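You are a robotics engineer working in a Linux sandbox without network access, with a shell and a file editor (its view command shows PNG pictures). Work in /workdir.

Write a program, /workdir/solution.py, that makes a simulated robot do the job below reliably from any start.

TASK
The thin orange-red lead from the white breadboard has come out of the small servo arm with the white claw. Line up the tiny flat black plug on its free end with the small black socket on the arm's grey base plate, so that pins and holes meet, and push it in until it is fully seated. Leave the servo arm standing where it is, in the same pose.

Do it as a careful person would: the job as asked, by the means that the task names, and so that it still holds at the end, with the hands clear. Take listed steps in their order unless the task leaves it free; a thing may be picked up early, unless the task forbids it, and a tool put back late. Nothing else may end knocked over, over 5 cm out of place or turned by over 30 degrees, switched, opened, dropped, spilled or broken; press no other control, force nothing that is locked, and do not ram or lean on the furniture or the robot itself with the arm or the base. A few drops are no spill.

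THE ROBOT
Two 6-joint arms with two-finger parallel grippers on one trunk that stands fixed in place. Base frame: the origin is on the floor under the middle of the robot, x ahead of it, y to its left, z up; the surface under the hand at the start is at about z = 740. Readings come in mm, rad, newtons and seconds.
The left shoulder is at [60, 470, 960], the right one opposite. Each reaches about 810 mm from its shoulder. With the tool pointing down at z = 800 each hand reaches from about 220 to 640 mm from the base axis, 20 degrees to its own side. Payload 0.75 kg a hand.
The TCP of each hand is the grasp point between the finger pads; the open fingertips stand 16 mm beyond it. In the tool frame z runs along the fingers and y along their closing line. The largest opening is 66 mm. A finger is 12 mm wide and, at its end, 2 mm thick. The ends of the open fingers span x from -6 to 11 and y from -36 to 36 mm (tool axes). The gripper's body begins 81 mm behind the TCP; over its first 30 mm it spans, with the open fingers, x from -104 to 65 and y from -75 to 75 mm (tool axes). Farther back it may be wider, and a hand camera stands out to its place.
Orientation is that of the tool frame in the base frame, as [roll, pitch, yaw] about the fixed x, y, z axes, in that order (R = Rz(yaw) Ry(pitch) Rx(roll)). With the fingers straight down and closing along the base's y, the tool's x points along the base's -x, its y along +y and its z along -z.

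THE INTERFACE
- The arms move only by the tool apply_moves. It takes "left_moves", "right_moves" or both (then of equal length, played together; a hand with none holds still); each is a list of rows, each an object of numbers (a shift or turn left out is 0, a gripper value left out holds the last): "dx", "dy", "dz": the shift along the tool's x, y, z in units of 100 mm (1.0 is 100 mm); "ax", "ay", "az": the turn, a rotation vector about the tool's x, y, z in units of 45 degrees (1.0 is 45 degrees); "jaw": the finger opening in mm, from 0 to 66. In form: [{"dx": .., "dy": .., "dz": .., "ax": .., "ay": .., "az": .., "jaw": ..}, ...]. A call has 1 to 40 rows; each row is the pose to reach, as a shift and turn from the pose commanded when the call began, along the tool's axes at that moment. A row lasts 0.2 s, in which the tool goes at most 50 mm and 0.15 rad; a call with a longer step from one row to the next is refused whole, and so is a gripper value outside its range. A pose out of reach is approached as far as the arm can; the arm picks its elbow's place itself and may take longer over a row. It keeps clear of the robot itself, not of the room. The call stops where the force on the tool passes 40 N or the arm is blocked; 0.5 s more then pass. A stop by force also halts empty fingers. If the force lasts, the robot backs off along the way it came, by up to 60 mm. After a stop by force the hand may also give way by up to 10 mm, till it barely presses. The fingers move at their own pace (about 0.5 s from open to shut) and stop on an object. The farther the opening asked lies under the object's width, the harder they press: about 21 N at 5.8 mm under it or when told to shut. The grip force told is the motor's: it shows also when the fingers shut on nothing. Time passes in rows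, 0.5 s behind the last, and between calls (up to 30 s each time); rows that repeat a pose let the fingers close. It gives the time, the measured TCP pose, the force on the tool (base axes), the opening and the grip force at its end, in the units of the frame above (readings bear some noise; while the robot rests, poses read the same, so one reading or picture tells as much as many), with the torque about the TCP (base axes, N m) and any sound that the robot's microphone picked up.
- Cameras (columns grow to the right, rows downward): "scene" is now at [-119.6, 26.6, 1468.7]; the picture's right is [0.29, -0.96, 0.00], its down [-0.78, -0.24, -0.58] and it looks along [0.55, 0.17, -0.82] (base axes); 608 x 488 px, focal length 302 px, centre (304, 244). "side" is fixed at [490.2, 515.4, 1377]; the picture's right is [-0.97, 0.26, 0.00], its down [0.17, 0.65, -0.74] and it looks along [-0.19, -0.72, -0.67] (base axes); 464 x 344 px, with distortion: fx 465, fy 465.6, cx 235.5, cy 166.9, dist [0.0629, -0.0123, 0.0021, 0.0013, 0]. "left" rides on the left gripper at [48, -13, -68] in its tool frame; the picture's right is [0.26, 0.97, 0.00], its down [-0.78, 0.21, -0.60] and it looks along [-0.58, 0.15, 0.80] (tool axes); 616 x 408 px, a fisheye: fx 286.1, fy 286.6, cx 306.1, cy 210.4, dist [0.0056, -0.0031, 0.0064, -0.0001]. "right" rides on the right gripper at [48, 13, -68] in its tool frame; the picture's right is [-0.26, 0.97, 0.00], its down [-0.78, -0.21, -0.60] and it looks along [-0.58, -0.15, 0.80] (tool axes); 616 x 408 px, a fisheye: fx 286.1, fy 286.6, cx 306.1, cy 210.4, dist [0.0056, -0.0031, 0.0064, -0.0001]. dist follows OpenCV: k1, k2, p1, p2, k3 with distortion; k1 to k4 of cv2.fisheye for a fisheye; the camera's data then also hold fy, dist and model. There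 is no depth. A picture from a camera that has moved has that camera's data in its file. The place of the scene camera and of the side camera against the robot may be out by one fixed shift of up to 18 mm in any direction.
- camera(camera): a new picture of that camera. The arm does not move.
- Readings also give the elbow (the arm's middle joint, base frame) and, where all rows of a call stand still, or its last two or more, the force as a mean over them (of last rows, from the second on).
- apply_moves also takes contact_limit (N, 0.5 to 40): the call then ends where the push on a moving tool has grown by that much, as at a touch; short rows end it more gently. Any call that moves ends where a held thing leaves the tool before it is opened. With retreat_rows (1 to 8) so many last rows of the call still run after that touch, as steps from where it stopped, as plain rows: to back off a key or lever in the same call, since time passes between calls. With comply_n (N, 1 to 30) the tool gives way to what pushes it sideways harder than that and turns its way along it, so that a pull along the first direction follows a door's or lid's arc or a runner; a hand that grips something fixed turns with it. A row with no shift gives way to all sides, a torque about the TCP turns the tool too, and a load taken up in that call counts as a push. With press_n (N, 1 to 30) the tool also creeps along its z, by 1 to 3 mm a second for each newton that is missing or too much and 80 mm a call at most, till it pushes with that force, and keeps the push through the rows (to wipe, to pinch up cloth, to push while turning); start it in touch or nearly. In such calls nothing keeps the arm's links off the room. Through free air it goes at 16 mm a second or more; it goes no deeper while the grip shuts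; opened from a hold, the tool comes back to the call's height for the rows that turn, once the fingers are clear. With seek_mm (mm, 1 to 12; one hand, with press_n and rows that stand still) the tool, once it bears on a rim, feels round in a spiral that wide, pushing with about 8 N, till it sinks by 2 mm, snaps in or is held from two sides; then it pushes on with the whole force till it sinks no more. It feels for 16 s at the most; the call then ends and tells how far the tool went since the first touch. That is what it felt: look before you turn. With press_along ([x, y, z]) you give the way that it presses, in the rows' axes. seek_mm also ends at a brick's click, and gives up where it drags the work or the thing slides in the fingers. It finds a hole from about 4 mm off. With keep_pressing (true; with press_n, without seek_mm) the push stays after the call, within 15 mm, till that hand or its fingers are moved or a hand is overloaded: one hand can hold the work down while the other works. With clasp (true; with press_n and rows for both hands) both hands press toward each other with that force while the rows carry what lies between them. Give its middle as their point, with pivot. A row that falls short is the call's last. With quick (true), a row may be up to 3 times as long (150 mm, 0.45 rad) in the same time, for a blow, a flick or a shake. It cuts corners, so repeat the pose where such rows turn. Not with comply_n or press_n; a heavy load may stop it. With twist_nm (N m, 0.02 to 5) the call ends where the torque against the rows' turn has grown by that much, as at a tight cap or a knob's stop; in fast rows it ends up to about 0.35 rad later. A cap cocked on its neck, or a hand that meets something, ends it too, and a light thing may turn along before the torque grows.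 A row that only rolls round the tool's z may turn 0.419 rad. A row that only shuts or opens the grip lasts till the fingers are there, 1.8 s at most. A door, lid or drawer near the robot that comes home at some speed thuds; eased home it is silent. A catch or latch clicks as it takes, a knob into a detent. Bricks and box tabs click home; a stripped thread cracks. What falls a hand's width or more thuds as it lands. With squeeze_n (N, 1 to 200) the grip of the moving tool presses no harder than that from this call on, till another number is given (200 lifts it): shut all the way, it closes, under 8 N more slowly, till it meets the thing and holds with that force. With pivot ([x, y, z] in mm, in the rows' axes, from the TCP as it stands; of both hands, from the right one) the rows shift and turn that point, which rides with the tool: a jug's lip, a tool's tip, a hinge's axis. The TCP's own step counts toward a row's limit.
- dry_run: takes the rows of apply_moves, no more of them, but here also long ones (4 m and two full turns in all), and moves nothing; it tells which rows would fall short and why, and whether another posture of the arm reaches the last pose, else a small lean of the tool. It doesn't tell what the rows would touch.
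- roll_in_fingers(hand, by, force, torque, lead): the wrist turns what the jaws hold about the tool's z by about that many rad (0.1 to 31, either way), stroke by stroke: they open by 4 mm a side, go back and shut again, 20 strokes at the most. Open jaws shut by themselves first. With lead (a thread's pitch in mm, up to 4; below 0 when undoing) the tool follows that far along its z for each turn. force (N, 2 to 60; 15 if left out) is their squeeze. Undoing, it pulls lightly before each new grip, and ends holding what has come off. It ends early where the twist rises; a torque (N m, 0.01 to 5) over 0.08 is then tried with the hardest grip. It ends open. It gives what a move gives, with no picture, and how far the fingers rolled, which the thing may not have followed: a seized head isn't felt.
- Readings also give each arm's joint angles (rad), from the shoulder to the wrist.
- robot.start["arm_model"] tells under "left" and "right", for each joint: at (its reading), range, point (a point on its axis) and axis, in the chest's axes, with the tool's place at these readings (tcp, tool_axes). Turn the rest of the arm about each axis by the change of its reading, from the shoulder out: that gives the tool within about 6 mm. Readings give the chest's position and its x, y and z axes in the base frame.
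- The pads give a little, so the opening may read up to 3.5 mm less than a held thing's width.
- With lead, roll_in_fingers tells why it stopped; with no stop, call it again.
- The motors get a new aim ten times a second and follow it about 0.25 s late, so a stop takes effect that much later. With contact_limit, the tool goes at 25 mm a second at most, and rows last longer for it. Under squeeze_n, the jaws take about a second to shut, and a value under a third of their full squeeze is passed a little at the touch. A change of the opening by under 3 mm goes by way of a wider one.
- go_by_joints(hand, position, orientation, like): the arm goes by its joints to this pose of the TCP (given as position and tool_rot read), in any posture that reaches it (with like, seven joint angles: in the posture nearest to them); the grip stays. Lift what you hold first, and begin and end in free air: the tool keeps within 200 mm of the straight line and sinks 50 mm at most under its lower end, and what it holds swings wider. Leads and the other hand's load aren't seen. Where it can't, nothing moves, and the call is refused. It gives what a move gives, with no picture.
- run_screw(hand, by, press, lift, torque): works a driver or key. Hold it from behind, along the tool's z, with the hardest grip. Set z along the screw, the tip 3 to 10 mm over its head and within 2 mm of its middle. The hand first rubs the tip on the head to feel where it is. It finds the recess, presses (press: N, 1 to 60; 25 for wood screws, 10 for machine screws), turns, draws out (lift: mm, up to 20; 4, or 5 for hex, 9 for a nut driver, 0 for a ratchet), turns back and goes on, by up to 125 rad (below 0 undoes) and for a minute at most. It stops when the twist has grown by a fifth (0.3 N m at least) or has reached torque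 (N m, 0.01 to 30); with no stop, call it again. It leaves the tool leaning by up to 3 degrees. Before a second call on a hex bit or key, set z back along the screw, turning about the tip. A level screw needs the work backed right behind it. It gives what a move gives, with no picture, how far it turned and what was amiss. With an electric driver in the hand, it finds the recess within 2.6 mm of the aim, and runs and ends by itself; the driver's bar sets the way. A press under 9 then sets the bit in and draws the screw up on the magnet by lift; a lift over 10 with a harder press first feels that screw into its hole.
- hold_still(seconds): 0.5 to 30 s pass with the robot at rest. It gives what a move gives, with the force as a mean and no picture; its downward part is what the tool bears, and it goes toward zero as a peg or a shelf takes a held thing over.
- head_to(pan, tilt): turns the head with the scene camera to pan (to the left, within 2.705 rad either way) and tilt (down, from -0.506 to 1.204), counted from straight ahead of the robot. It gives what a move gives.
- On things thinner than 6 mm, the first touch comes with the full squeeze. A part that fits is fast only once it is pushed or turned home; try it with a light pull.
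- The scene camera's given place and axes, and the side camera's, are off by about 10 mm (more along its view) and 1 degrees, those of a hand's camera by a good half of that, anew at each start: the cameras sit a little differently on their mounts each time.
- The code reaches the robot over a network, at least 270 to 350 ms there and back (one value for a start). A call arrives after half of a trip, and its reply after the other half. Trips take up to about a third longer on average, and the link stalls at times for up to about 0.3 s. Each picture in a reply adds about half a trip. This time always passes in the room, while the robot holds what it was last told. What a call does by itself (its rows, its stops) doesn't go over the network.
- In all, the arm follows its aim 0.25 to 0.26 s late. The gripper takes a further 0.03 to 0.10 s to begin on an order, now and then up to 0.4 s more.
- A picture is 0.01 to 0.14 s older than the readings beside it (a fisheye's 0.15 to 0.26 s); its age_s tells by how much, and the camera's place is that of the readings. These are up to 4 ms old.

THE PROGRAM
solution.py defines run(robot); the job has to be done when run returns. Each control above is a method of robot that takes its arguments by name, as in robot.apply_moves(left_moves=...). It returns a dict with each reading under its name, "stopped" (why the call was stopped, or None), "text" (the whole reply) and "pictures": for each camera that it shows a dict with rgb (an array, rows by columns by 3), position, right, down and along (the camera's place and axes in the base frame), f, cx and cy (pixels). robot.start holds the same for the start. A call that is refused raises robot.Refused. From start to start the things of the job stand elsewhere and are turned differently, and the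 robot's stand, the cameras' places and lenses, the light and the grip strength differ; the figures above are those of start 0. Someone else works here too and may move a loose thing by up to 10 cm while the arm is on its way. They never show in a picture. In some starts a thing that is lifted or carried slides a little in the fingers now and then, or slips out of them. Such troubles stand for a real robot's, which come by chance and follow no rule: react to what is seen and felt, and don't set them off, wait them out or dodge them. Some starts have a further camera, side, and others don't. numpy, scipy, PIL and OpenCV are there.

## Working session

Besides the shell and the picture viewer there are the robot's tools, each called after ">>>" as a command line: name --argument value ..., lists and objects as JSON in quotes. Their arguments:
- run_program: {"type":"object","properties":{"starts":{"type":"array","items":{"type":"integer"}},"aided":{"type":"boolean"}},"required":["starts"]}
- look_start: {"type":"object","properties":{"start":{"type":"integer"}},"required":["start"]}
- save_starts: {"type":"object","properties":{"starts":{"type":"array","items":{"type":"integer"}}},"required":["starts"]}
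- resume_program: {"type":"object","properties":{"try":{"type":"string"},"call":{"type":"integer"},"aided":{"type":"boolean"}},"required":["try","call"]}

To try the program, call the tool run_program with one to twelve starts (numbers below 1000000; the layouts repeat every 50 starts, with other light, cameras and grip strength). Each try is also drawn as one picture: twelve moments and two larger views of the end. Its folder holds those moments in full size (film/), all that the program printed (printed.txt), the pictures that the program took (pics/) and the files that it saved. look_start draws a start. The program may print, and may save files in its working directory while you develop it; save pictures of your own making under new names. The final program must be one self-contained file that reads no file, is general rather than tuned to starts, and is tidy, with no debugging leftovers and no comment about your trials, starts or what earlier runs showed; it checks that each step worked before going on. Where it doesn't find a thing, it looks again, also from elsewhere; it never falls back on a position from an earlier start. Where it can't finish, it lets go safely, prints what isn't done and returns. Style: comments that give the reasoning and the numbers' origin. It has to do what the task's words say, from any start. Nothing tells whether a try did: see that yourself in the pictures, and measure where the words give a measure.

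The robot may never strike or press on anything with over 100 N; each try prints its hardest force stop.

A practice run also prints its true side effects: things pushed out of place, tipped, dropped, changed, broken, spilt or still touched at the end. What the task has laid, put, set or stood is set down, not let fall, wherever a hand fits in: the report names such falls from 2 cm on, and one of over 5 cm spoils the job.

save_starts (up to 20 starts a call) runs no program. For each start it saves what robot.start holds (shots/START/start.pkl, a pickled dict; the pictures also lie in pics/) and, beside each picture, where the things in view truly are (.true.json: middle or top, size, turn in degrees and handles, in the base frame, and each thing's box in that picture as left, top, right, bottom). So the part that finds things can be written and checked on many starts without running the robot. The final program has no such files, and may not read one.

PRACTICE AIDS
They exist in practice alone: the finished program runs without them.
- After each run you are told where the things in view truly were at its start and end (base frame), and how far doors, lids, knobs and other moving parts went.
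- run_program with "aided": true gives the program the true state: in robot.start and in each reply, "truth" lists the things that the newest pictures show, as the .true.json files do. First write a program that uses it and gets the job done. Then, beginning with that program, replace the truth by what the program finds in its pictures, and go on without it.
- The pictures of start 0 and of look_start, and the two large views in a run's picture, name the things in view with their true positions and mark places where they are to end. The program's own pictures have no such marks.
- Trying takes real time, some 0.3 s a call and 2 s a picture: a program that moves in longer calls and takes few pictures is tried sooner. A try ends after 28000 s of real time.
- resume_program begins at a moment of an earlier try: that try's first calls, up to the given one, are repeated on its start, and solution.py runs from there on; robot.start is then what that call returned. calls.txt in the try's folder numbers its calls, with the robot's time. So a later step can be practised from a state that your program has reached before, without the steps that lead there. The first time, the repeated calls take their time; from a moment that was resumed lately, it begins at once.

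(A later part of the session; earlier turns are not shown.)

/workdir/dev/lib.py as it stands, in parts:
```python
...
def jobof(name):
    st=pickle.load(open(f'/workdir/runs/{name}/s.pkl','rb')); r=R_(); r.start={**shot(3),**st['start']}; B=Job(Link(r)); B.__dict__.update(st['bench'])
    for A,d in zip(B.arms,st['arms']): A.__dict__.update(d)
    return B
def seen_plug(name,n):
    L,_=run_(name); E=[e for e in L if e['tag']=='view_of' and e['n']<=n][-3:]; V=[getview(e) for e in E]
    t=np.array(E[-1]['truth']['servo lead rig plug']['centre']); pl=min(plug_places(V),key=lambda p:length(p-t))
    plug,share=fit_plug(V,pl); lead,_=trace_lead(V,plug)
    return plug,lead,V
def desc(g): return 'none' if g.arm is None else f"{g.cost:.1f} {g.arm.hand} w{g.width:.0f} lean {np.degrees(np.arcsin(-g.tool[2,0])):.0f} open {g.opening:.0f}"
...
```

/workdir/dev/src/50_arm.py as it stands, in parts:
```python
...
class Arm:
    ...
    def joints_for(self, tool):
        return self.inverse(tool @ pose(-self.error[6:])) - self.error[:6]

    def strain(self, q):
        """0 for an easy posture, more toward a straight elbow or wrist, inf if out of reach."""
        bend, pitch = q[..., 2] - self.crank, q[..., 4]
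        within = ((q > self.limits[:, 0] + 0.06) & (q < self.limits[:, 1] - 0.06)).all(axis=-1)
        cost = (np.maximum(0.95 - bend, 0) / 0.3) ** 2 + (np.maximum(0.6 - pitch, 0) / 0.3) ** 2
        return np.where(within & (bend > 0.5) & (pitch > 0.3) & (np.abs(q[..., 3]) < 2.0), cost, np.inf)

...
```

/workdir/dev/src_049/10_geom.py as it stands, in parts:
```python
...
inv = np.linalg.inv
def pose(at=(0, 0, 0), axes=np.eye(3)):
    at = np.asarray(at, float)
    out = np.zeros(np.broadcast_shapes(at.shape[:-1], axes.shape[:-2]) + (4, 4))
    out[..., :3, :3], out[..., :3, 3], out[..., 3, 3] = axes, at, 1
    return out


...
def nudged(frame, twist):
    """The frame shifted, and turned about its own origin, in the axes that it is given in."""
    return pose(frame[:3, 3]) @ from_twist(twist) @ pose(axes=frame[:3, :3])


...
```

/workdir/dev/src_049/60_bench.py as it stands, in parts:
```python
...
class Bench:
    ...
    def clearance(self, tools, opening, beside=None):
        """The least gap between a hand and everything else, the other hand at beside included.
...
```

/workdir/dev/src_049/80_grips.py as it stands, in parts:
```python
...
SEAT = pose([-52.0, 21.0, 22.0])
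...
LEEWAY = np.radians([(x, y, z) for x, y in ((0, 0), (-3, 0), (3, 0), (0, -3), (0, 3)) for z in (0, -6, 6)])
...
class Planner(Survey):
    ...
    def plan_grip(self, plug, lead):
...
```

```bash
cd /workdir/dev; cat src/60_bench.py src/70_survey.py
```

```text
# ---------------------------------------------------------------- the bench

# The breadboard lies on a black disc, and its knob board reaches 170 mm from the disc's
# middle; the hands keep out of that circle on every side.
DISC = boxes([-64, -25, 4, 64, 25, 50], [-25, -64, 4, 25, 64, 50], [-49, -49, 4, 49, 49, 50])
CONTROLLER = boxes([-80, -80, 0, 80, 80, 95], [-170, -75, 0, 170, 75, 45],
                   [-75, -170, 0, 75, 170, 45], [-130, -130, 0, 130, 130, 45])
DECK = boxes([-300, -700, 0, 190, 700, 840])
MARGIN = 15.0  # a moving hand trails its path by up to a centimetre


class Bench:
    """Where things stand, and how the hands get about between them."""

    def __init__(self, link):
        self.link = link
        self.arms = [Arm(link, hand) for hand in HANDS]
        self.rig = self.controller = None
        self.random = np.random.default_rng(0)

    def other(self, arm):
        return self.arms[arm is self.arms[0]]

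    def off_plate(self, points):
        """How far points lie from the servo arm's base plate, up to 60 mm."""
        return box_distance(apply(inv(self.rig), points), FOOT)

    def clearance(self, tools, opening, beside=None):
        """The least gap between a hand and everything else, the other hand at beside included.

        Fingertips may come down to the bench and the socket, so those count 20 mm farther.
        """
        skin = SKIN + np.multiply.outer(opening, SKIN_PER_OPENING)
        spare = 20.0 * (SKIN[:, 2] > -20)
        in_rig = apply(inv(self.rig) @ tools, skin)
        gaps = [box_distance(in_rig, TOWER), in_rig[..., 2] + spare, box_distance(in_rig, FOOT) + spare,
                box_distance(apply(inv(self.controller) @ tools, skin), CONTROLLER),
                box_distance(apply(tools, skin), DECK)]
        if beside is not None:
            gaps.append(box_distance(apply(inv(beside) @ tools, skin), WHOLE_HAND, 75.0) - 15)
        return np.min(gaps, axis=(0, -1))

    def route(self, arm, goal, allowed):
        """Tool poses, 10 mm apart, that lead the hand to goal clear of everything.

        allowed tells for places of the fingertips whether the way may pass there. Where the
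        straight way is barred, a tree of detours grows from each end till the two meet.
        """
        start, opening, beside = arm.tool, arm.opening, self.other(arm).tool
        ends = np.array([start, goal])
        gaps = self.clearance(ends, opening, beside)

        def clear(tools):
            # Close to either end the hand needs no more room than it has there.
            needed = np.minimum(MARGIN, (gaps - 2 + 0.2 * apart(tools[:, None], ends)).min(axis=1))
            return self.clearance(tools, opening, beside) >= needed

        def linked(a, b):
            tools = arm.sweep(a, b)
            return (arm.can_follow(tools) and allowed(apply(tools[1:-1], FINGERTIP)).all()
                    and clear(tools[::5]).all() and clear(tools).all())

        def straightened(way):
            last = next(k for k in range(len(way) - 1, 0, -1) if k == 1 or linked(way[0], way[k]))
            return [*arm.sweep(way[0], way[last])[1:], *(straightened(way[last:]) if way[last + 1:] else [])]

        def reach_out(tree, via):
            nodes = np.array([way[-1] for way in tree])
            nearest = np.argsort(apart(nodes, via) + 60 * length(arm.joints_for(nodes) - arm.joints_for(via)))
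            way = next((tree[k] + [via] for k in dict.fromkeys([0, *nearest[:2]]) if linked(nodes[k], via)), None)
            tree += [way] if way else []
            return way

        if linked(start, goal):
            return arm.sweep(start, goal)[1:]
        trees = [[start]], [[goal]]
        for turn in range(8):
            seeds = [way[-1] for way in min(trees, key=len)] if turn % 2 else arm.sweep(start, goal)
            scatter = self.random.normal(size=(3000, 6)) * self.random.uniform(0.1, 1, (3000, 1))
            vias = self.random.choice(seeds, 3000) @ pose(FINGERTIP) @ from_twist(scatter * [0, 0, 0, 0.4, 0.5, 0.7])
            vias = shifted(vias @ pose(-FINGERTIP), scatter[:, :3] * [110, 110, 60])
            vias = vias[np.isfinite(arm.strain(arm.joints_for(vias))) & allowed(apply(vias, FINGERTIP))][:600]
            vias = vias[clear(vias)][:250]
            for via in vias[np.argsort(apart(vias[:, None], ends).sum(axis=1))]:
                out, back = (reach_out(tree, via) for tree in trees)
                if out and back:
                    return np.array(straightened(out + back[-2::-1]))
        raise Failed(f"the {arm.hand} hand has no clear way")

    def travel(self, arm, goal, jaw=66.0):
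        """Takes the empty hand to goal, above the lead; the fingers open only once it is there."""
        lowest = min(TABLE + LEAD_HEIGHT, apply(arm.tool, FINGERTIP)[2], apply(goal, FINGERTIP)[2]) - 3
        path = self.route(arm, goal, lambda tips: tips[:, 2] > lowest)
        wider = jaw > arm.opening + 1
        arm.follow(path[::-3][::-1], None if wider else jaw)
        if wider:
            arm.grip(jaw)

    def park(self, arm):
        if length((arm.tool - arm.rest)[:3, 3]) > 50:
            self.travel(arm, arm.rest)

    def view_of(self, arm, target, distances, earlier=(), margin=25.0, small=False):
        """Goes to look at the target, from a direction unlike those of the earlier views."""
        heading, lean, distance = combinations(np.radians(np.arange(0, 360, 15)), (0, 0.2, 0.4, 0.6, 0.75), distances)
        axes = pointing_down(heading, lean)
        gaze = axes @ unit(np.array([-0.25, -0.1 * arm.side, 1.0]))  # free of the fingers
        tools = pose(target - distance[:, None] * gaze, axes) @ pose(-arm.mount[:3, 3])
        joints, beside = arm.joints_for(tools), self.other(arm).tool
        cost = 0.25 * arm.strain(joints) + (distance - distances[0]) / 200 + 0.08 * length(joints - arm.joints) - 0.1 * lean
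        unlike = [length(gaze - unit(target - view.frame[:3, 3])) for view in earlier]
        cost -= np.min([np.full(len(gaze), 0.8), *unlike], axis=0) + 2 * np.min([np.full(len(gaze), 0.35), *unlike[-2:]], axis=0)
        cost[apply(tools, FINGERTIP)[:, 2] < TABLE + LEAD_HEIGHT + 5] = np.inf
        for frame, solids in [(beside, WHOLE_HAND)] + [(self.rig, TOWER)] * small:
            # A dark thing is lost both behind another one and in front of it.
            origin, rays = apply(inv(frame), target), gaze @ frame[:3, :3]
            cost[np.isfinite(hits(origin, -rays, solids, 6.0))] = np.inf
            cost[np.isfinite(hits(origin, rays, solids, 10.0))] += 1.0
        if small:
            cost += np.isfinite(hits(origin, rays, RIG[:2], 10.0)) - 0.5 * np.minimum(lean, 0.6)
        for best in np.argsort(cost)[:np.isfinite(cost).sum()]:
            if self.clearance(tools[best], 66, beside) > margin:
                self.travel(arm, tools[best])
                return arm.look()
        raise Failed(f"the {arm.hand} hand cannot get a view of {np.round(target)}")


# ---------------------------------------------------------------- finding things

# How far an arm may be off: the described 2 to 6 degrees lie mostly in the wrist.
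ERROR_SPREAD = np.array([0.015, 0.015, 0.015, 0.04, 0.04, 0.04, 0.5, 0.5, 1.5])
RIG_MIDDLE = np.array([15.0, 0.0, 45.0])


def on_bench(place):
    return pose([place[0], place[1], TABLE], about(Z, place[2]))


def within_reach(points):
    return (points[..., 0] > 240) & (points[..., 0] < 760) & (np.abs(points[..., 1]) < 450)


class Survey(Bench):
    """The bench together with the means to find what is on it.

    The servo arm doubles as a calibration target: each view of it gives the hand's true
    pose against it, and all such sightings together give its place and the arms' errors.
    """

    def __init__(self, link):
        super().__init__(link)
        self.sightings, self.places, self.misfit = [], np.zeros((0, 3)), 0.0
        self.recent = []
        self.rig_pixels = None  # where the scene camera shows the servo arm's dark parts

    def survey(self):
        self.rig_pixels = None
        for arm in self.arms:
            # What stands on the bench is not known yet, so a low hand first rises above it all.
            if (low := TABLE + 170 - arm.tool[2, 3]) > 0 and self.rig is not None:
                arm.follow(arm.sweep(arm.tool, shifted(arm.tool, [0, 0, low])))
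            arm.jump(arm.inverse(arm.rest))
        trouble = "the scene camera does not show the servo arm"
        for pan, tilt in ((0.0, 0.9), (-0.25, 1.05)):
            self.link.call("head_to", pan=pan, tilt=tilt)
            scene = self.link.picture("scene")
            for rig in self.rig_candidates(scene):
                self.rig, self.controller = rig, self.controller_in(scene, rig)
                try:
                    for arm in self.by_distance(rig[:3, 3]):
                        self.calibrate(arm)
                except Failed as failure:
                    trouble = str(failure)
                    self.park(arm)
                    continue
                # The scene camera misplaces the disc by as many pixels as the servo arm.
                off = np.clip(scene.project(apply(self.rig, RIG_MIDDLE)) - scene.project(apply(rig, RIG_MIDDLE)), -15, 15)
                self.controller = pose(scene.on_level(scene.project(self.controller[:3, 3]) + off, TABLE))
                self.rig_pixels = scene.silhouette(rig, RIG) & (scene.grey < 0.4 * scene.bench.mean())
                return
        raise Failed(trouble)

    def rig_has_moved(self):
        """The robot's arms are dark too, so only a move can turn the servo arm's pixels bright."""
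        if self.rig_pixels is None:
            return True
        scene = self.link.picture("scene")
        DBG2('moved', np.mean(scene.grey[self.rig_pixels] > 0.6 * scene.bench.mean()), self.rig_pixels.sum())
        return np.mean(scene.grey[self.rig_pixels] > 0.6 * scene.bench.mean()) > 0.15

    def by_distance(self, point):
        return sorted(self.arms, key=lambda arm: length(arm.shoulder - point))

    def rig_candidates(self, scene):
        turns, found = np.radians(np.arange(0, 360, 8)), []
        for seed in itertools.product((350, 550), (-300, -100, 100, 300), [0]):
            _, rig = match_shape(scene, RIG, on_bench(seed), 110, turns)
            score, rig = match_shape(scene, RIG, rig, 20, turns)
            in_camera = inv(scene.frame) @ rig
            sight = (scene, lambda x: in_camera @ pose([*x[:2], 0], about(Z, x[2])), rig_outline(scene))
            found.append((score + fit_outlines([sight], [10, 10, 0.1], (3, 2, 2))[2], rig))
        best = []
        for _, rig in sorted(found, key=lambda entry: -entry[0]):
            if within_reach(rig[:3, 3]) and all(length((rig - old)[:3, 3]) > 30 for old in best):
                best.append(rig)
        return best[:2]

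    def controller_in(self, scene, rig):
        scene = copy.copy(scene)
        taken = scene.silhouette(rig, RIG)
        for arm in self.arms:
            taken |= scene.silhouette(arm.tool, WHOLE_HAND)
        scene.grey = np.where(grown(taken, 8), scene.bench.mean(), scene.grey)
        found = [match_shape(scene, DISC, on_bench(seed), 110, [0.0])
                 for seed in itertools.product((450, 650), range(-300, 301, 200), [0])]
        return max(found, key=lambda entry: entry[0] + within_reach(entry[1][:3, 3]))[1]

    def calibrate(self, arm):
        """Finds where the arm's camera sits on the hand, and where the hand truly is."""
        views, fitted, mounted = [], 0, False
        while fitted < 4:
            if len(views) == fitted + 3:
                raise Failed(f"the {arm.hand} hand's pictures do not match the servo arm")
            view = self.view_of(arm, apply(self.rig, RIG_MIDDLE), (250, 280, 310), views, margin=45.0)
            views.append(view)
            if not mounted:
                # Two openings tell the camera's distance from the fingers.
                shots = [(view, arm.opening)]
                arm.grip(30)
                mount, share = fit_mount(arm.hand, shots + [(arm.look(), arm.opening)])
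                if share < 0.75:
                    continue
                arm.mount, mounted = mount, True
            fitted += self.sight_rig(arm, view)
        self.recent += [(arm, view) for view in views]
        self.park(arm)

    def sight_rig(self, arm, view):
        """Takes in a view of the whole servo arm; tells whether the model fitted it."""
        view.frame = arm.true_pose(view.joints) @ arm.mount
        for reach, turns in ((60, range(-10, 11, 5)), (130, range(0, 360, 8))):
            _, guess = match_shape(view, RIG, self.rig, reach, np.radians(turns))
            _, guess = match_shape(view, RIG, guess, 25, np.radians(range(-12, 13, 4)))
            in_camera = inv(view.frame) @ guess @ pose(RIG_MIDDLE)
            sight = (view, lambda x: in_camera @ from_twist(x) @ pose(-RIG_MIDDLE), rig_outline(view))
            fits = [fit_outlines([sight], np.repeat([10, 0.06], 3), (12, 10, 7, 5, 3, 2, 2), np.r_[offset, 0, 0, 0])
                    for offset in np.vstack([np.zeros(3), 8 * sphere(6)])]
            x, covariance, share = max(fits, key=lambda fit: fit[2])
            if share > 0.75:
                # Beyond the fit's own doubt, the arm's model is good to 0.5 mm and 0.2 degrees.
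                weight = np.linalg.cholesky(inv(4 * covariance + np.diag(np.repeat([0.5, 0.0035], 3) ** 2))).T
                self.add_sighting(arm, view.joints, arm.mount @ in_camera @ from_twist(x), weight)
                return True
        return False

    def add_sighting(self, arm, joints, in_tool, weight):
        def residuals(x):
            errors, places = x[:18].reshape(2, 9), x[18:].reshape(-1, 3)
            misses = [w @ to_twist(inv(on_bench(places[k]) @ pose(RIG_MIDDLE)) @ a.true_pose(q, errors[self.arms.index(a)]) @ seen)
                      for a, q, seen, w, k in self.sightings]
            return np.concatenate([*misses, *(errors / ERROR_SPREAD)])

        def solve(places):
            self.sightings[-1][-1] = len(places) - 1
            start = np.concatenate([*(a.error for a in self.arms), *places])
            return least_squares(residuals, start, x_scale="jac")

        self.sightings.append([arm, joints, in_tool, weight, 0])
        fit = solve(self.places) if len(self.places) else None
        if fit is None or fit.cost > self.misfit + 40:
            # No error of the arms explains this sighting: the servo arm stands somewhere new.
            rig = arm.true_pose(joints) @ in_tool @ pose(-RIG_MIDDLE)
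            fit = solve([*self.places, [*rig[:2, 3], np.arctan2(rig[1, 0], rig[0, 0])]])
        self.arms[0].error, self.arms[1].error = fit.x[:18].reshape(2, 9)
        self.places, self.misfit = fit.x[18:].reshape(-1, 3), fit.cost
        self.rig = on_bench(self.places[-1])

    def could_be_plug(self, points):
        return (within_reach(points) & (box_distance(apply(inv(self.rig), points), np.vstack([RIG, TOWER])) > 3)
                & (length(apply(inv(self.controller), points)[..., :2]) > 140))

    def likely_places(self):
        """Where on the bench the recent views suggest the plug, the likeliest first."""
        points, weights = np.zeros((0, 3)), np.zeros(0)
        for arm, view in self.recent:
            view.frame = arm.true_pose(view.joints) @ arm.mount
            pixels, sure = plug_spots(view)
            found = view.on_level(pixels, TABLE + 6)
            keep = self.could_be_plug(found) & ~sample(grown(view.silhouette(self.rig, np.vstack([RIG, TOWER])), 3), pixels, order=0)
            points, weights = np.vstack([points, found[keep]]), np.r_[weights, sure[keep]]
        places = []
        while len(points):
            close = length(points[:, None] - points) < 20
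            best = np.argmax(close @ weights + 0.1 * weights)
            if close[best] @ weights > 0.5:
                places.append(points[best])
            points, weights = points[~close[best]], weights[~close[best]]
        return places

    def find_plug(self, expected):
        """The plug's pose and its lead; the lead alone where it runs into hiding at the servo arm."""
        ruled_out = []
        for place in itertools.chain([] if expected is None else [expected], self.search(), [self.rig[:3, 3]]):
            if (tries := sum(length(place - old) < 25 for old in ruled_out)) < 3:
                with reported():
                    return self.inspect(self.take_turn(place, farther=tries == 1), place)
                if self.off_plate(place) < 40:
                    with reported():
                        return None, self.find_lead(place)
                ruled_out.append(place)
        raise Failed("the plug is nowhere to be seen")

    def find_lead(self, end):
        """The lead, from where it is lost to sight near end."""
        target = self.rig[:3, 3] + 110 * unit((self.controller - self.rig)[:3, 3])
        arm, views = self.take_turn(target), []
        for _ in range(3):
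            views.append(self.view_of(arm, (target + end) / 2, (230, 270, 310), views))
        for view in views:
            view.free[grown(view.silhouette(self.rig, TOWER), 3)] = 0
            view.orange = cv2.dilate(view.orange, np.ones((3, 3)))  # from so far the lead is 2 px wide
        points = np.vstack([view.on_level(np.argwhere(view.orange.T > 0.6), TABLE + z) for view in views for z in range(0, 30, 2)])
        points = points[(length(points - end) < 180) & (self.off_plate(points) > 15)]
        support = sum(sample(cv2.GaussianBlur(view.orange, (0, 0), 1.5), view.project(points)) for view in views)
        leads = [lead_through(views, point) for point in points[np.argsort(-support)[:300:30]]]
        leads = [lead[::way] for lead in leads for way in (1, -1) if len(lead) > 16]
        lead = min(leads, key=lambda lead: length(lead[0] - end) - 0.5 * len(lead), default=None)
        if lead is None or self.off_plate(lead[0]) > 50:
            raise Failed(f"no lead runs toward {np.round(end)}")
        return lead

    def search(self):
        """Looks over the bench, part by part, and yields the places that may hold the plug."""
        here, there = self.rig[:3, 3], self.controller[:3, 3]
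        across = np.cross(unit(there - here), [0, 0, 100])
        for share, side in ((0.35, -0.7), (0.3, 0.5), (0, -1), (0, 1), (0.6, -1.5), (-0.3, 0), (0.6, 1.2)):
            target = here + share * (there - here) + side * across
            target[0] = np.clip(target[0], 320, 600)
            arm, views = self.take_turn(target), []
            for _ in range(2):
                views.append(self.view_of(arm, target, (280, 320, 360), views))
            self.recent += [(arm, view) for view in views]
            places, self.recent = self.likely_places(), []
            yield from places[:2]

    def take_turn(self, point, farther=False):
        arm = self.by_distance(point)[int(farther)]
        self.park(self.other(arm))
        return arm

    def inspect(self, arm, near):
        """The plug's pose and its lead, from three close views that agree."""
        views = []
        for _ in range(6):
            views.append(self.view_of(arm, near + [0, 0, 8], (150, 180, 215), views[-3:], small=True))
            self.recent.append((arm, views[-1]))
            places = [p for p in plug_places(views[-3:]) if self.could_be_plug(p) and length(p - near) < 130]
            places.sort(key=lambda place: length(place - near) > 25)
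            if len(views) < 3:
                continue
            if not places and len(views) > 3:
                break
            for place in places[:2]:
                trial = [copy.copy(view) for view in views[-3:]]
                plug, share = fit_plug(trial, place)
                lead, _ = trace_lead(trial, plug)
                if share > 0.6 and is_lead_end(trial, plug, lead):
                    aimed, near = length(place - near) < 40, place
                    if aimed and share > 1.0 - 0.04 * len(views):
                        return plug, lead
                    break
        raise Failed(f"close views show no plug near {np.round(near)}")
```

```bash
cd /workdir/dev; cat src/50_arm.py; grep -n "held\|seat" ../runs/050_start24/detail.txt | cut -c1-220
```

```text
# ---------------------------------------------------------------- the robot's arms

# The hand behind the fingers, as the other hand's camera shows it: the block on its back,
# the rail, the camera and the wrist.
HAND = boxes([-104, -27, -135, -20, 27, -85], [-20, -75, -111, 20, 75, -73],
             [20, -24, -90, 62, 24, -59], [-35, -38, -230, 45, 38, -111])
WHOLE_HAND = np.vstack([HAND, boxes([-32, -38, -81, 32, 38, -30], [-18, -22, -30, 18, 22, 16])])
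HAND_SKIN = np.vstack([box_skin(box, spacing) for box, spacing in zip(HAND, (18, (4, 13, 13), 15, 20))])
FINGER_SKIN = np.vstack([np.linspace(a, b, 10) for a in FINGER_BLADE[:4] for b in FINGER_BLADE[4:]] + [FINGER_ROOT])
SKIN = np.vstack([FINGER_SKIN, FINGER_SKIN * [1, -1, 1], HAND_SKIN])
SKIN_PER_OPENING = np.outer(np.repeat([0.5, -0.5, 0], [len(FINGER_SKIN)] * 2 + [len(HAND_SKIN)]), [0, 1, 0])

STIFFNESS = np.array([135.0, 135, 135, 25, 55, 10])  # N m / rad


def apart(a, b):
    """How far the hand's extremities move, on average, from one tool pose to the other."""
    marks = [FINGERTIP, [-80, 0, -100], [0, 75, -100], [0, -75, -100]]
    return length(apply(a, marks) - apply(b, marks)).mean(axis=-1)


class Link:
    """The robot, with its newest readings and whether the plug was last heard to go in."""

    def __init__(self, robot):
        self.robot, self.state, self.snapped = robot, robot.start, False

    def call(self, name, **arguments):
        try:
            self.state = getattr(self.robot, name)(**arguments)
        except self.robot.Refused as reason:
            raise Failed(f"{name} was refused: {reason}") from reason
        for sound in re.findall(r"\b(snap|pop)\b", self.state["text"]):
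            self.snapped = sound == "snap"
        return self.state

    def picture(self, camera):
        return View(self.robot.camera(camera=camera)["pictures"][camera])


class Arm:
    """One arm. Joint vectors are the motors' readings; tool poses are where the hand truly is.

    The two differ by error: an offset for each joint and a small shift of the tool.
    """

    def __init__(self, link, hand):
        self.link, self.hand = link, hand
        self.side = 1 if hand == "right" else -1
        model = link.robot.start["arm_model"][hand]
        points = np.array(model["point"])
        self.shoulder = points[1] + link.robot.start["chest position"]
        self.lengths = length(np.diff([points[1], points[3], points[5], model["tcp"]], axis=0))
        self.crank = np.arccos((points[3, 2] - points[1, 2]) / self.lengths[0]) - model["at"][1]
        self.limits = np.delete(model["range"], 2, axis=0)  # the third joint listed is fixed
        self.rest = pose([380, self.shoulder[1], TABLE + 260], pointing_down(0))
        self.mount = nominal_mount(hand)
        self.error = np.zeros(9)
        self.bias = np.zeros(6)
        self.command = self.command_for(self.joints)

    def forward(self, q):
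        q = np.moveaxis(q, -1, 0)
        yawed = about(Z, self.side * q[0])
        upper, fore = yawed @ about(Y, q[1] + self.crank), yawed @ about(Y, q[1] + q[2])
        tool = fore @ about(Z, self.side * q[3]) @ about(Y, q[4]) @ about(Z, self.side * q[5])
        return pose(self.shoulder + sum(a * link[..., 2] for a, link in zip(self.lengths, (upper, fore, tool))), tool)

    def inverse(self, tool):
        upper, fore, hand = self.lengths
        x, y, z = np.moveaxis(apply(tool, [0, 0, -hand]) - self.shoulder, -1, 0)
        bend = np.arccos(np.clip((x * x + y * y + z * z - upper ** 2 - fore ** 2) / (2 * upper * fore), -1, 1))
        yaw = np.arctan2(y, x)
        pitch = np.arctan2(np.hypot(x, y), z) - np.arctan2(fore * np.sin(bend), upper + fore * np.cos(bend))
        rest = about(Y, -pitch - bend) @ about(Z, -yaw) @ tool[..., :3, :3]
        return np.stack([self.side * yaw, pitch - self.crank, bend + self.crank,
                         self.side * np.arctan2(rest[..., 1, 2], rest[..., 0, 2]),
                         np.arccos(np.clip(rest[..., 2, 2], -1, 1)),
                         self.side * np.arctan2(rest[..., 2, 1], -rest[..., 2, 0])], axis=-1)

    def true_pose(self, q, error=None):
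        error = self.error if error is None else error
        return self.forward(q + error[:6]) @ pose(error[6:])

    def joints_for(self, tool):
        return self.inverse(tool @ pose(-self.error[6:])) - self.error[:6]

    def strain(self, q):
        """0 for an easy posture, more toward a straight elbow or wrist, inf if out of reach."""
        bend, pitch = q[..., 2] - self.crank, q[..., 4]
        within = ((q > self.limits[:, 0] + 0.06) & (q < self.limits[:, 1] - 0.06)).all(axis=-1)
        cost = (np.maximum(0.95 - bend, 0) / 0.3) ** 2 + (np.maximum(0.6 - pitch, 0) / 0.3) ** 2
        return np.where(within & (bend > 0.5) & (pitch > 0.3) & (np.abs(q[..., 3]) < 2.0), cost, np.inf)

    def sweep(self, a, b):
        """Tool poses from a to b: the fingertips go straight while each joint turns about evenly."""
        start, end = self.joints_for(np.array([a, b]))
        count = int(max(apart(a, b) / 10, np.abs(end - start).max() / 0.1)) + 2
        tools = self.true_pose(np.linspace(start, end, count))
        return shifted(tools, np.linspace(apply(a, FINGERTIP), apply(b, FINGERTIP), count) - apply(tools, FINGERTIP))

    def can_follow(self, tools):
        """Whether the joints turn smoothly, with elbow and wrist hardly straighter than at the ends."""
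        q = self.joints_for(tools)
        bends = q[:, [2, 4]] - [self.crank, 0]
        return (np.abs(np.diff(q, axis=0)).max() < 0.25 and ((q[1:] > self.limits[:, 0]) & (q[1:] < self.limits[:, 1])).all()
                and (bends > np.min([[0.6, 0.3], bends[0], bends[-1]], axis=0) - 0.04).all())

    def command_for(self, q, way=0.0):
        """The command that brings the joints to q when they move by way.

        Readings against commands show a sag and, round it, a band in which a joint sticks
        (rad). At the shoulder both grow with the reach.
        """
        reach = length(apply(self.forward(q), [0, 0, -self.lengths[2]])[:2] - self.shoulder[:2]) / 550
        sag = np.array([0, 0.029 * reach, 0.006, 0, 0, 0])
        band = np.array([0.002, 0.003 + 0.019 * reach, 0.006, 0.003, 0.004, 0.003])
        return np.clip(q - sag + self.bias + band * np.clip(way / 0.002, -1, 1), *self.limits.T)

    def reading(self, name):
        return self.link.state[f"{self.hand}_{name}"]

    @property
    def joints(self):
        axes = Rotation.from_euler("xyz", self.reading("tool_rot")).as_matrix()
        return self.inverse(pose(self.reading("position"), axes))

    @property
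    def tool(self):
        return self.true_pose(self.joints)

    @property
    def opening(self):
        return self.reading("gripper_width")

    @property
    def holding(self):
        """Whether shut fingers have something between them; the squeezed lead may not show."""
        return self.opening > 0.4

    def jump(self, q):
        """An absolute move through free air; it also makes sure what the robot was last told."""
        target = self.forward(self.command_for(q))
        self.link.call("go_by_joints", hand=self.hand, position=target[:3, 3].tolist(),
                       orientation=Rotation.from_matrix(target[:3, :3]).as_euler("xyz").tolist(),
                       like=np.insert(q, 2, 0).tolist())
        self.command = self.command_for(q)

    def play(self, commands, jaw=None, haste=1.0):
        """Runs straight in the joints from command to command, in rows well within the limits."""
        fine = [self.command]
        for q in commands:
            way = self.forward(np.linspace(fine[-1], q, 11))
            steps = 10 * to_twist(inv(way[:-1]) @ way[1:])
            pace = haste * np.clip(min(q[2], fine[-1][2]) - self.crank, 0.5, 1) ** 2
            count = int(max(length(steps[:, :3]).max() / 35, length(steps[:, 3:]).max() / 0.11) / pace) + 1
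            fine += list(np.linspace(fine[-1], q, count + 1)[1:])
        for first in range(1, len(fine), 40):
            part = np.array(fine[first:first + 40])
            steps = to_twist(inv(self.forward(self.command)) @ self.forward(part)) / np.repeat([100, np.pi / 4], 3)
            grip = {} if jaw is None else {"jaw": float(jaw)}
            rows = [dict(zip(("dx", "dy", "dz", "ax", "ay", "az"), step), **grip) for step in steps.tolist()]
            reply = self.link.call("apply_moves", **{f"{self.hand}_moves": rows})
            if reply["stopped"] or "short by" in reply["text"]:
                # Rows count from the commanded pose, and the robot has just changed that.
                self.command = self.joints
                self.jump(self.joints)
                # Near a straight elbow or wrist friction alone reads as 35 N, so there a force
                # stop gets one slower try. Anywhere else something is in the way.
                if haste == 1 and "force" in (reply["stopped"] or "") and self.strain(self.joints) > 0.3:
                    return self.play(fine[np.argmin(length(fine[:first + 40] - self.command)):], jaw, 0.4)
                raise Failed(f"the {self.hand} hand did not get there: {reply['stopped'] or 'out of reach'}")
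            self.command = part[-1]

    def follow(self, tools, jaw=None):
        """Moves through tool poses, aiming past each by the sag and the friction."""
        path = self.joints_for(tools)
        commands = [self.command_for(q, q - before) for before, q in zip([self.joints, *path], path)]
        self.play([*commands, commands[-1]], jaw)

    def pushing(self, q, push):
        """Where the joints have to aim for the fingertips to press down with push (N) at q."""
        heights = apply(self.forward(q + 1e-5 * np.eye(7, 6)), FINGERTIP)[:, 2] / 1000
        return q - push * (heights[:6] - heights[6]) / 1e-5 / STIFFNESS

    def creep(self, tool, jaw=None, push=0.0):
        """One short, exact step. What a free step misses by is learnt as bias for the next ones."""
        goal = self.joints_for(tool)
        aim = self.pushing(goal, push)
        self.play([self.command_for(aim, aim - self.joints)], jaw)
        if not push:
            self.bias = np.clip(self.bias + 0.3 * (goal - self.joints), -0.015, 0.015)

    def ease_off(self):
        """Leaves a push that friction alone holds, so the hand neither lifts now nor jumps as it opens."""
        self.play([self.command_for(self.pushing(self.joints, 3.0))] * 3)

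    def grip(self, jaw, rows=3):
        self.play([self.command] * rows, jaw)

    def look(self):
        view = self.link.picture(self.hand)
        view.joints = self.joints
        view.frame = self.tool @ self.mount
        view.free[grown(finger_mask(view, self.mount, self.opening), 1)] = 0
        return view
23:182 held 2.3 [2.37 0.48 3.88] [ -1.85 -13.2    0.82] 0.9197138314785374
24:182 held [485.4  50.8 753.3] yaw 57 tilt 69 TRUE [484.0, 54.0, 752.0] inrig [-108.8 -138.2   12. ] yaw 97.0 tilt 71
26:183 seat 4.660305037693914 [ 0.02  0.31 -0.01 -3.    0.   -6.  ]
27:186 held 2.2 [ 0.06 -0.11 -0.41] [ 0.64 -1.64  0.56] 0.9142857142857144
28:186 held [ 509.8 -108.7  781.6] yaw -166 tilt 12 TRUE [509.0, -104.0, 779.0] inrig [-75.5  18.3  39. ] yaw -165.0 tilt 13
```

```bash
cd /workdir/dev; cat > t_s1.py <<'E'
from lib import *
name='050_start24'; B=jobof(name)
plug,lead,V=seen_plug(name,43); B.at_rest=(plug,lead)
plug,lead,V=seen_plug(name,164); g=B.plan_grip(plug,lead); print(desc(g))
def rep(held):
    seats = SEAT @ pose([0, 0, -6], Rotation.from_rotvec(LEEWAY).as_matrix()) @ pose([0, 0, 6])
    T=B.rig@seats@inv(held); q=g.arm.joints_for(T)
    print('lean',np.degrees(np.arccos(-T[0,2,2])).round(),'strain',g.arm.strain(q).round(1)); print(' gap',B.clearance(T,np.full(len(T),g.width+4)).round(1)); print(' q',q[0].round(2), g.arm.crank)
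rep(g.held)
h=nudged(g.held,np.r_[2.37,.48,3.88,np.radians([-1.85,-13.2,.82])]); rep(h)
h=nudged(h,np.r_[.06,-.11,-.41,np.radians([.64,-1.64,.56])]); rep(h)
E
python t_s1.py
```

```text
4.8 right w3 lean 39 open 27
lean 8.0 strain [0.6 0.8 0.4 0.4 0.5 0.3 0.8 1.1 0.6 1.2 1.5 1.  0.2 0.3 0.1]
 gap [ 2.4  2.2  1.4  3.1  3.4  1.   0.1  0.8  0.5  4.2  4.6  2.5 -1.7 -1.5 -1.8]
 q [ 0.76  0.99  0.92 -0.14  1.27 -1.13] 0.19583640519332868
lean 21.0 strain [1.6 inf 0.9 1.2 1.9 0.7 2.2 inf 1.2 inf inf 1.8 0.9 1.5 0.4]
 gap [-2.6  0.1 -5.2 -1.5 -0.1 -4.  -2.6 -0.7 -4.8  0.1  2.7 -1.7 -5.4 -3.  -8.2]
 q [ 0.84  1.09  0.76 -0.35  1.42 -1.03] 0.19583640519332868
lean 23.0 strain [2.1 inf 1.2 1.6 inf 0.9 inf inf 1.6 inf inf 2.2 1.2 2.1 0.6]
 gap [-1.8 -0.4 -4.7 -2.2  0.5 -4.3 -2.6  0.4 -5.6  0.7  2.9 -2.  -5.1 -3.  -7.5]
 q [ 0.85  1.12  0.71 -0.36  1.47 -1.04] 0.19583640519332868
```

```bash
cd /workdir/runs; python - <<'E'
import glob,re
for f in sorted(glob.glob('0[34]*_start*/printed.txt')+glob.glob('05*_start*/printed.txt')):
    L=open(f).read().split('\n'); prev=None
    for i,l in enumerate(L):
        m=re.match(r'\[\d+\] \[(.*)\] yaw (\S+) tilt (\S+) \d+ grip (\S+)',l)
        if m: prev=m
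        if l.startswith('dragged') and prev:
            nx=next((re.match(r'\[\d+\] \[(.*)\] yaw (\S+) tilt (\S+) \d+ grip (\S+)',x) for x in L[i+1:] if re.match(r'\[\d+\] \[(.*)\] yaw',x)),None)
            if int(f[:3])>=40: print(f.split('/')[0],l[8:],'| t',prev[3],'g',prev[4],'->',nx and (nx[1].split()[-1],'t',nx[3],'g',nx[4]))
E
```

```text
040_start100 4.86 left [-109.1  130.2] 0.0 | t 2 g 8.2 -> ('745.5', 't', '2', 'g', '2.7')
040_start103 5.42 left [-70.3 104.9] -0.0 | t 2 g 5.9 -> ('745.1', 't', '3', 'g', '3.0')
040_start107 7.15 left [ 18.7 -84.1] -0.0 | t 1 g none -> ('746.2', 't', '1', 'g', 'none')
040_start107 6.42 left [18.4 21.3] -0.0 | t 9 g none -> ('746.2', 't', '2', 'g', 'none')
040_start107 8.75 right [ 23.4 -29.7] 0.0 | t 2 g none -> ('746.4', 't', '4', 'g', 'none')
040_start112 4.63 left [-150.7   37.5] 0.0 | t 2 g none -> ('745.1', 't', '3', 'g', '2.2')
044_start107 6.64 left [  36.9 -164.9] -25.0 | t 0 g none -> ('745.2', 't', '2', 'g', '3.0')
044_start157 7.44 left [  38.5 -154.9] 0.0 | t 22 g none -> ('746.1', 't', '42', 'g', 'none')
044_start157 10.45 left [-41.  -22.2] -50.0 | t 42 g none -> ('746.5', 't', '44', 'g', 'none')
044_start157 8.62 left [-46.9 -23.7] -50.0 | t 44 g none -> None
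044_start157 7.91 left [ 13.9 -66.4] 0.0 | t 44 g none -> None
044_start162 4.59 left [-137.1   13.3] -50.0 | t 2 g 14.8 -> ('747.', 't', '1', 'g', '5.4')
045_start107 8.05 left [  37.8 -170. ] -25.0 | t 1 g none -> ('746.9', 't', '8', 'g', '5.8')
045_start157 8.4 left [  34.9 -192.6] 0.0 | t 1 g none -> ('747.5', 't', '19', 'g', '15.3')
045_start157 13.65 right [ 30.  -28.5] -50.0 | t 1 g none -> ('747.5', 't', '19', 'g', '15.3')
045_start157 12.43 right [-43.3  -3. ] -0.0 | t 24 g 16.5 -> None
045_start207 8.64 left [  51.3 -159. ] -25.0 | t 0 g none -> ('747.8', 't', '6', 'g', '6.7')
045_start212 5.5 left [-139.4   10.4] -50.0 | t 1 g 12.2 -> ('745.6', 't', '0', 'g', '7.1')
046_start107 7.04 left [-222.2  -84.1] 0.0 | t 1 g none -> ('748.5', 't', '29', 'g', '5.5')
046_start107 9.46 left [-253.5   45.5] -25.0 | t 29 g 5.5 -> ('751.5', 't', '83', 'g', 'none')
046_start157 7.52 left [-223.2  -84. ] 0.0 | t 1 g none -> ('747.6', 't', '26', 'g', '4.7')
046_start212 5.65 left [-139.5   10.3] -50.0 | t 1 g 12.2 -> ('746.', 't', '0', 'g', '7.4')
046_start212 5.87 left [-40.9 -85.1] -50.0 | t 0 g 7.4 -> ('749.5', 't', '12', 'g', '7.3')
048_start107 7.54 left [-235.   -78.1] 0.0 | t 0 g none -> ('747.7', 't', '23', 'g', '4.4')
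048_start200 5.48 left [-98.9 154.6] 0.0 | t 0 g 7.7 -> ('745.1', 't', '4', 'g', '3.0')
048_start203 5.36 left [-89.5  90.3] 0.0 | t 4 g 5.9 -> ('745.6', 't', '8', 'g', '2.6')
048_start205 5.88 left [178.3 -72. ] 50.0 | t 3 g none -> ('747.4', 't', '25', 'g', '3.1')
049_start20 3.02 left [ 18.3 195.2] 0.0 | t 1 g 1.3 -> ('746.3', 't', '14', 'g', '3.2')
049_start24 5.37 left [  22.2 -153.4] 50.0 | t 1 g none -> ('746.6', 't', '2', 'g', '1.3')
050_start24 5.47 left [ -12.4 -137.3] 50.0 | t 1 g none -> ('768.7', 't', '19', 'g', 'none')
050_start24 4.05 left [58.8 -1. ] -0.0 | t 69 g 7.3 -> ('747.8', 't', '67', 'g', '4.9')
050_start24 4.55 left [-54.1 -21.6] 25.0 | t 59 g 7.6 -> ('746.4', 't', '70', 'g', '8.9')
050_start24 4.39 left [-48.7  51.2] 25.0 | t 70 g 8.9 -> None
050_start28 11.46 left [  84.3 -138.6] 25.0 | t 3 g none -> ('745.5', 't', '3', 'g', '5.8')
```

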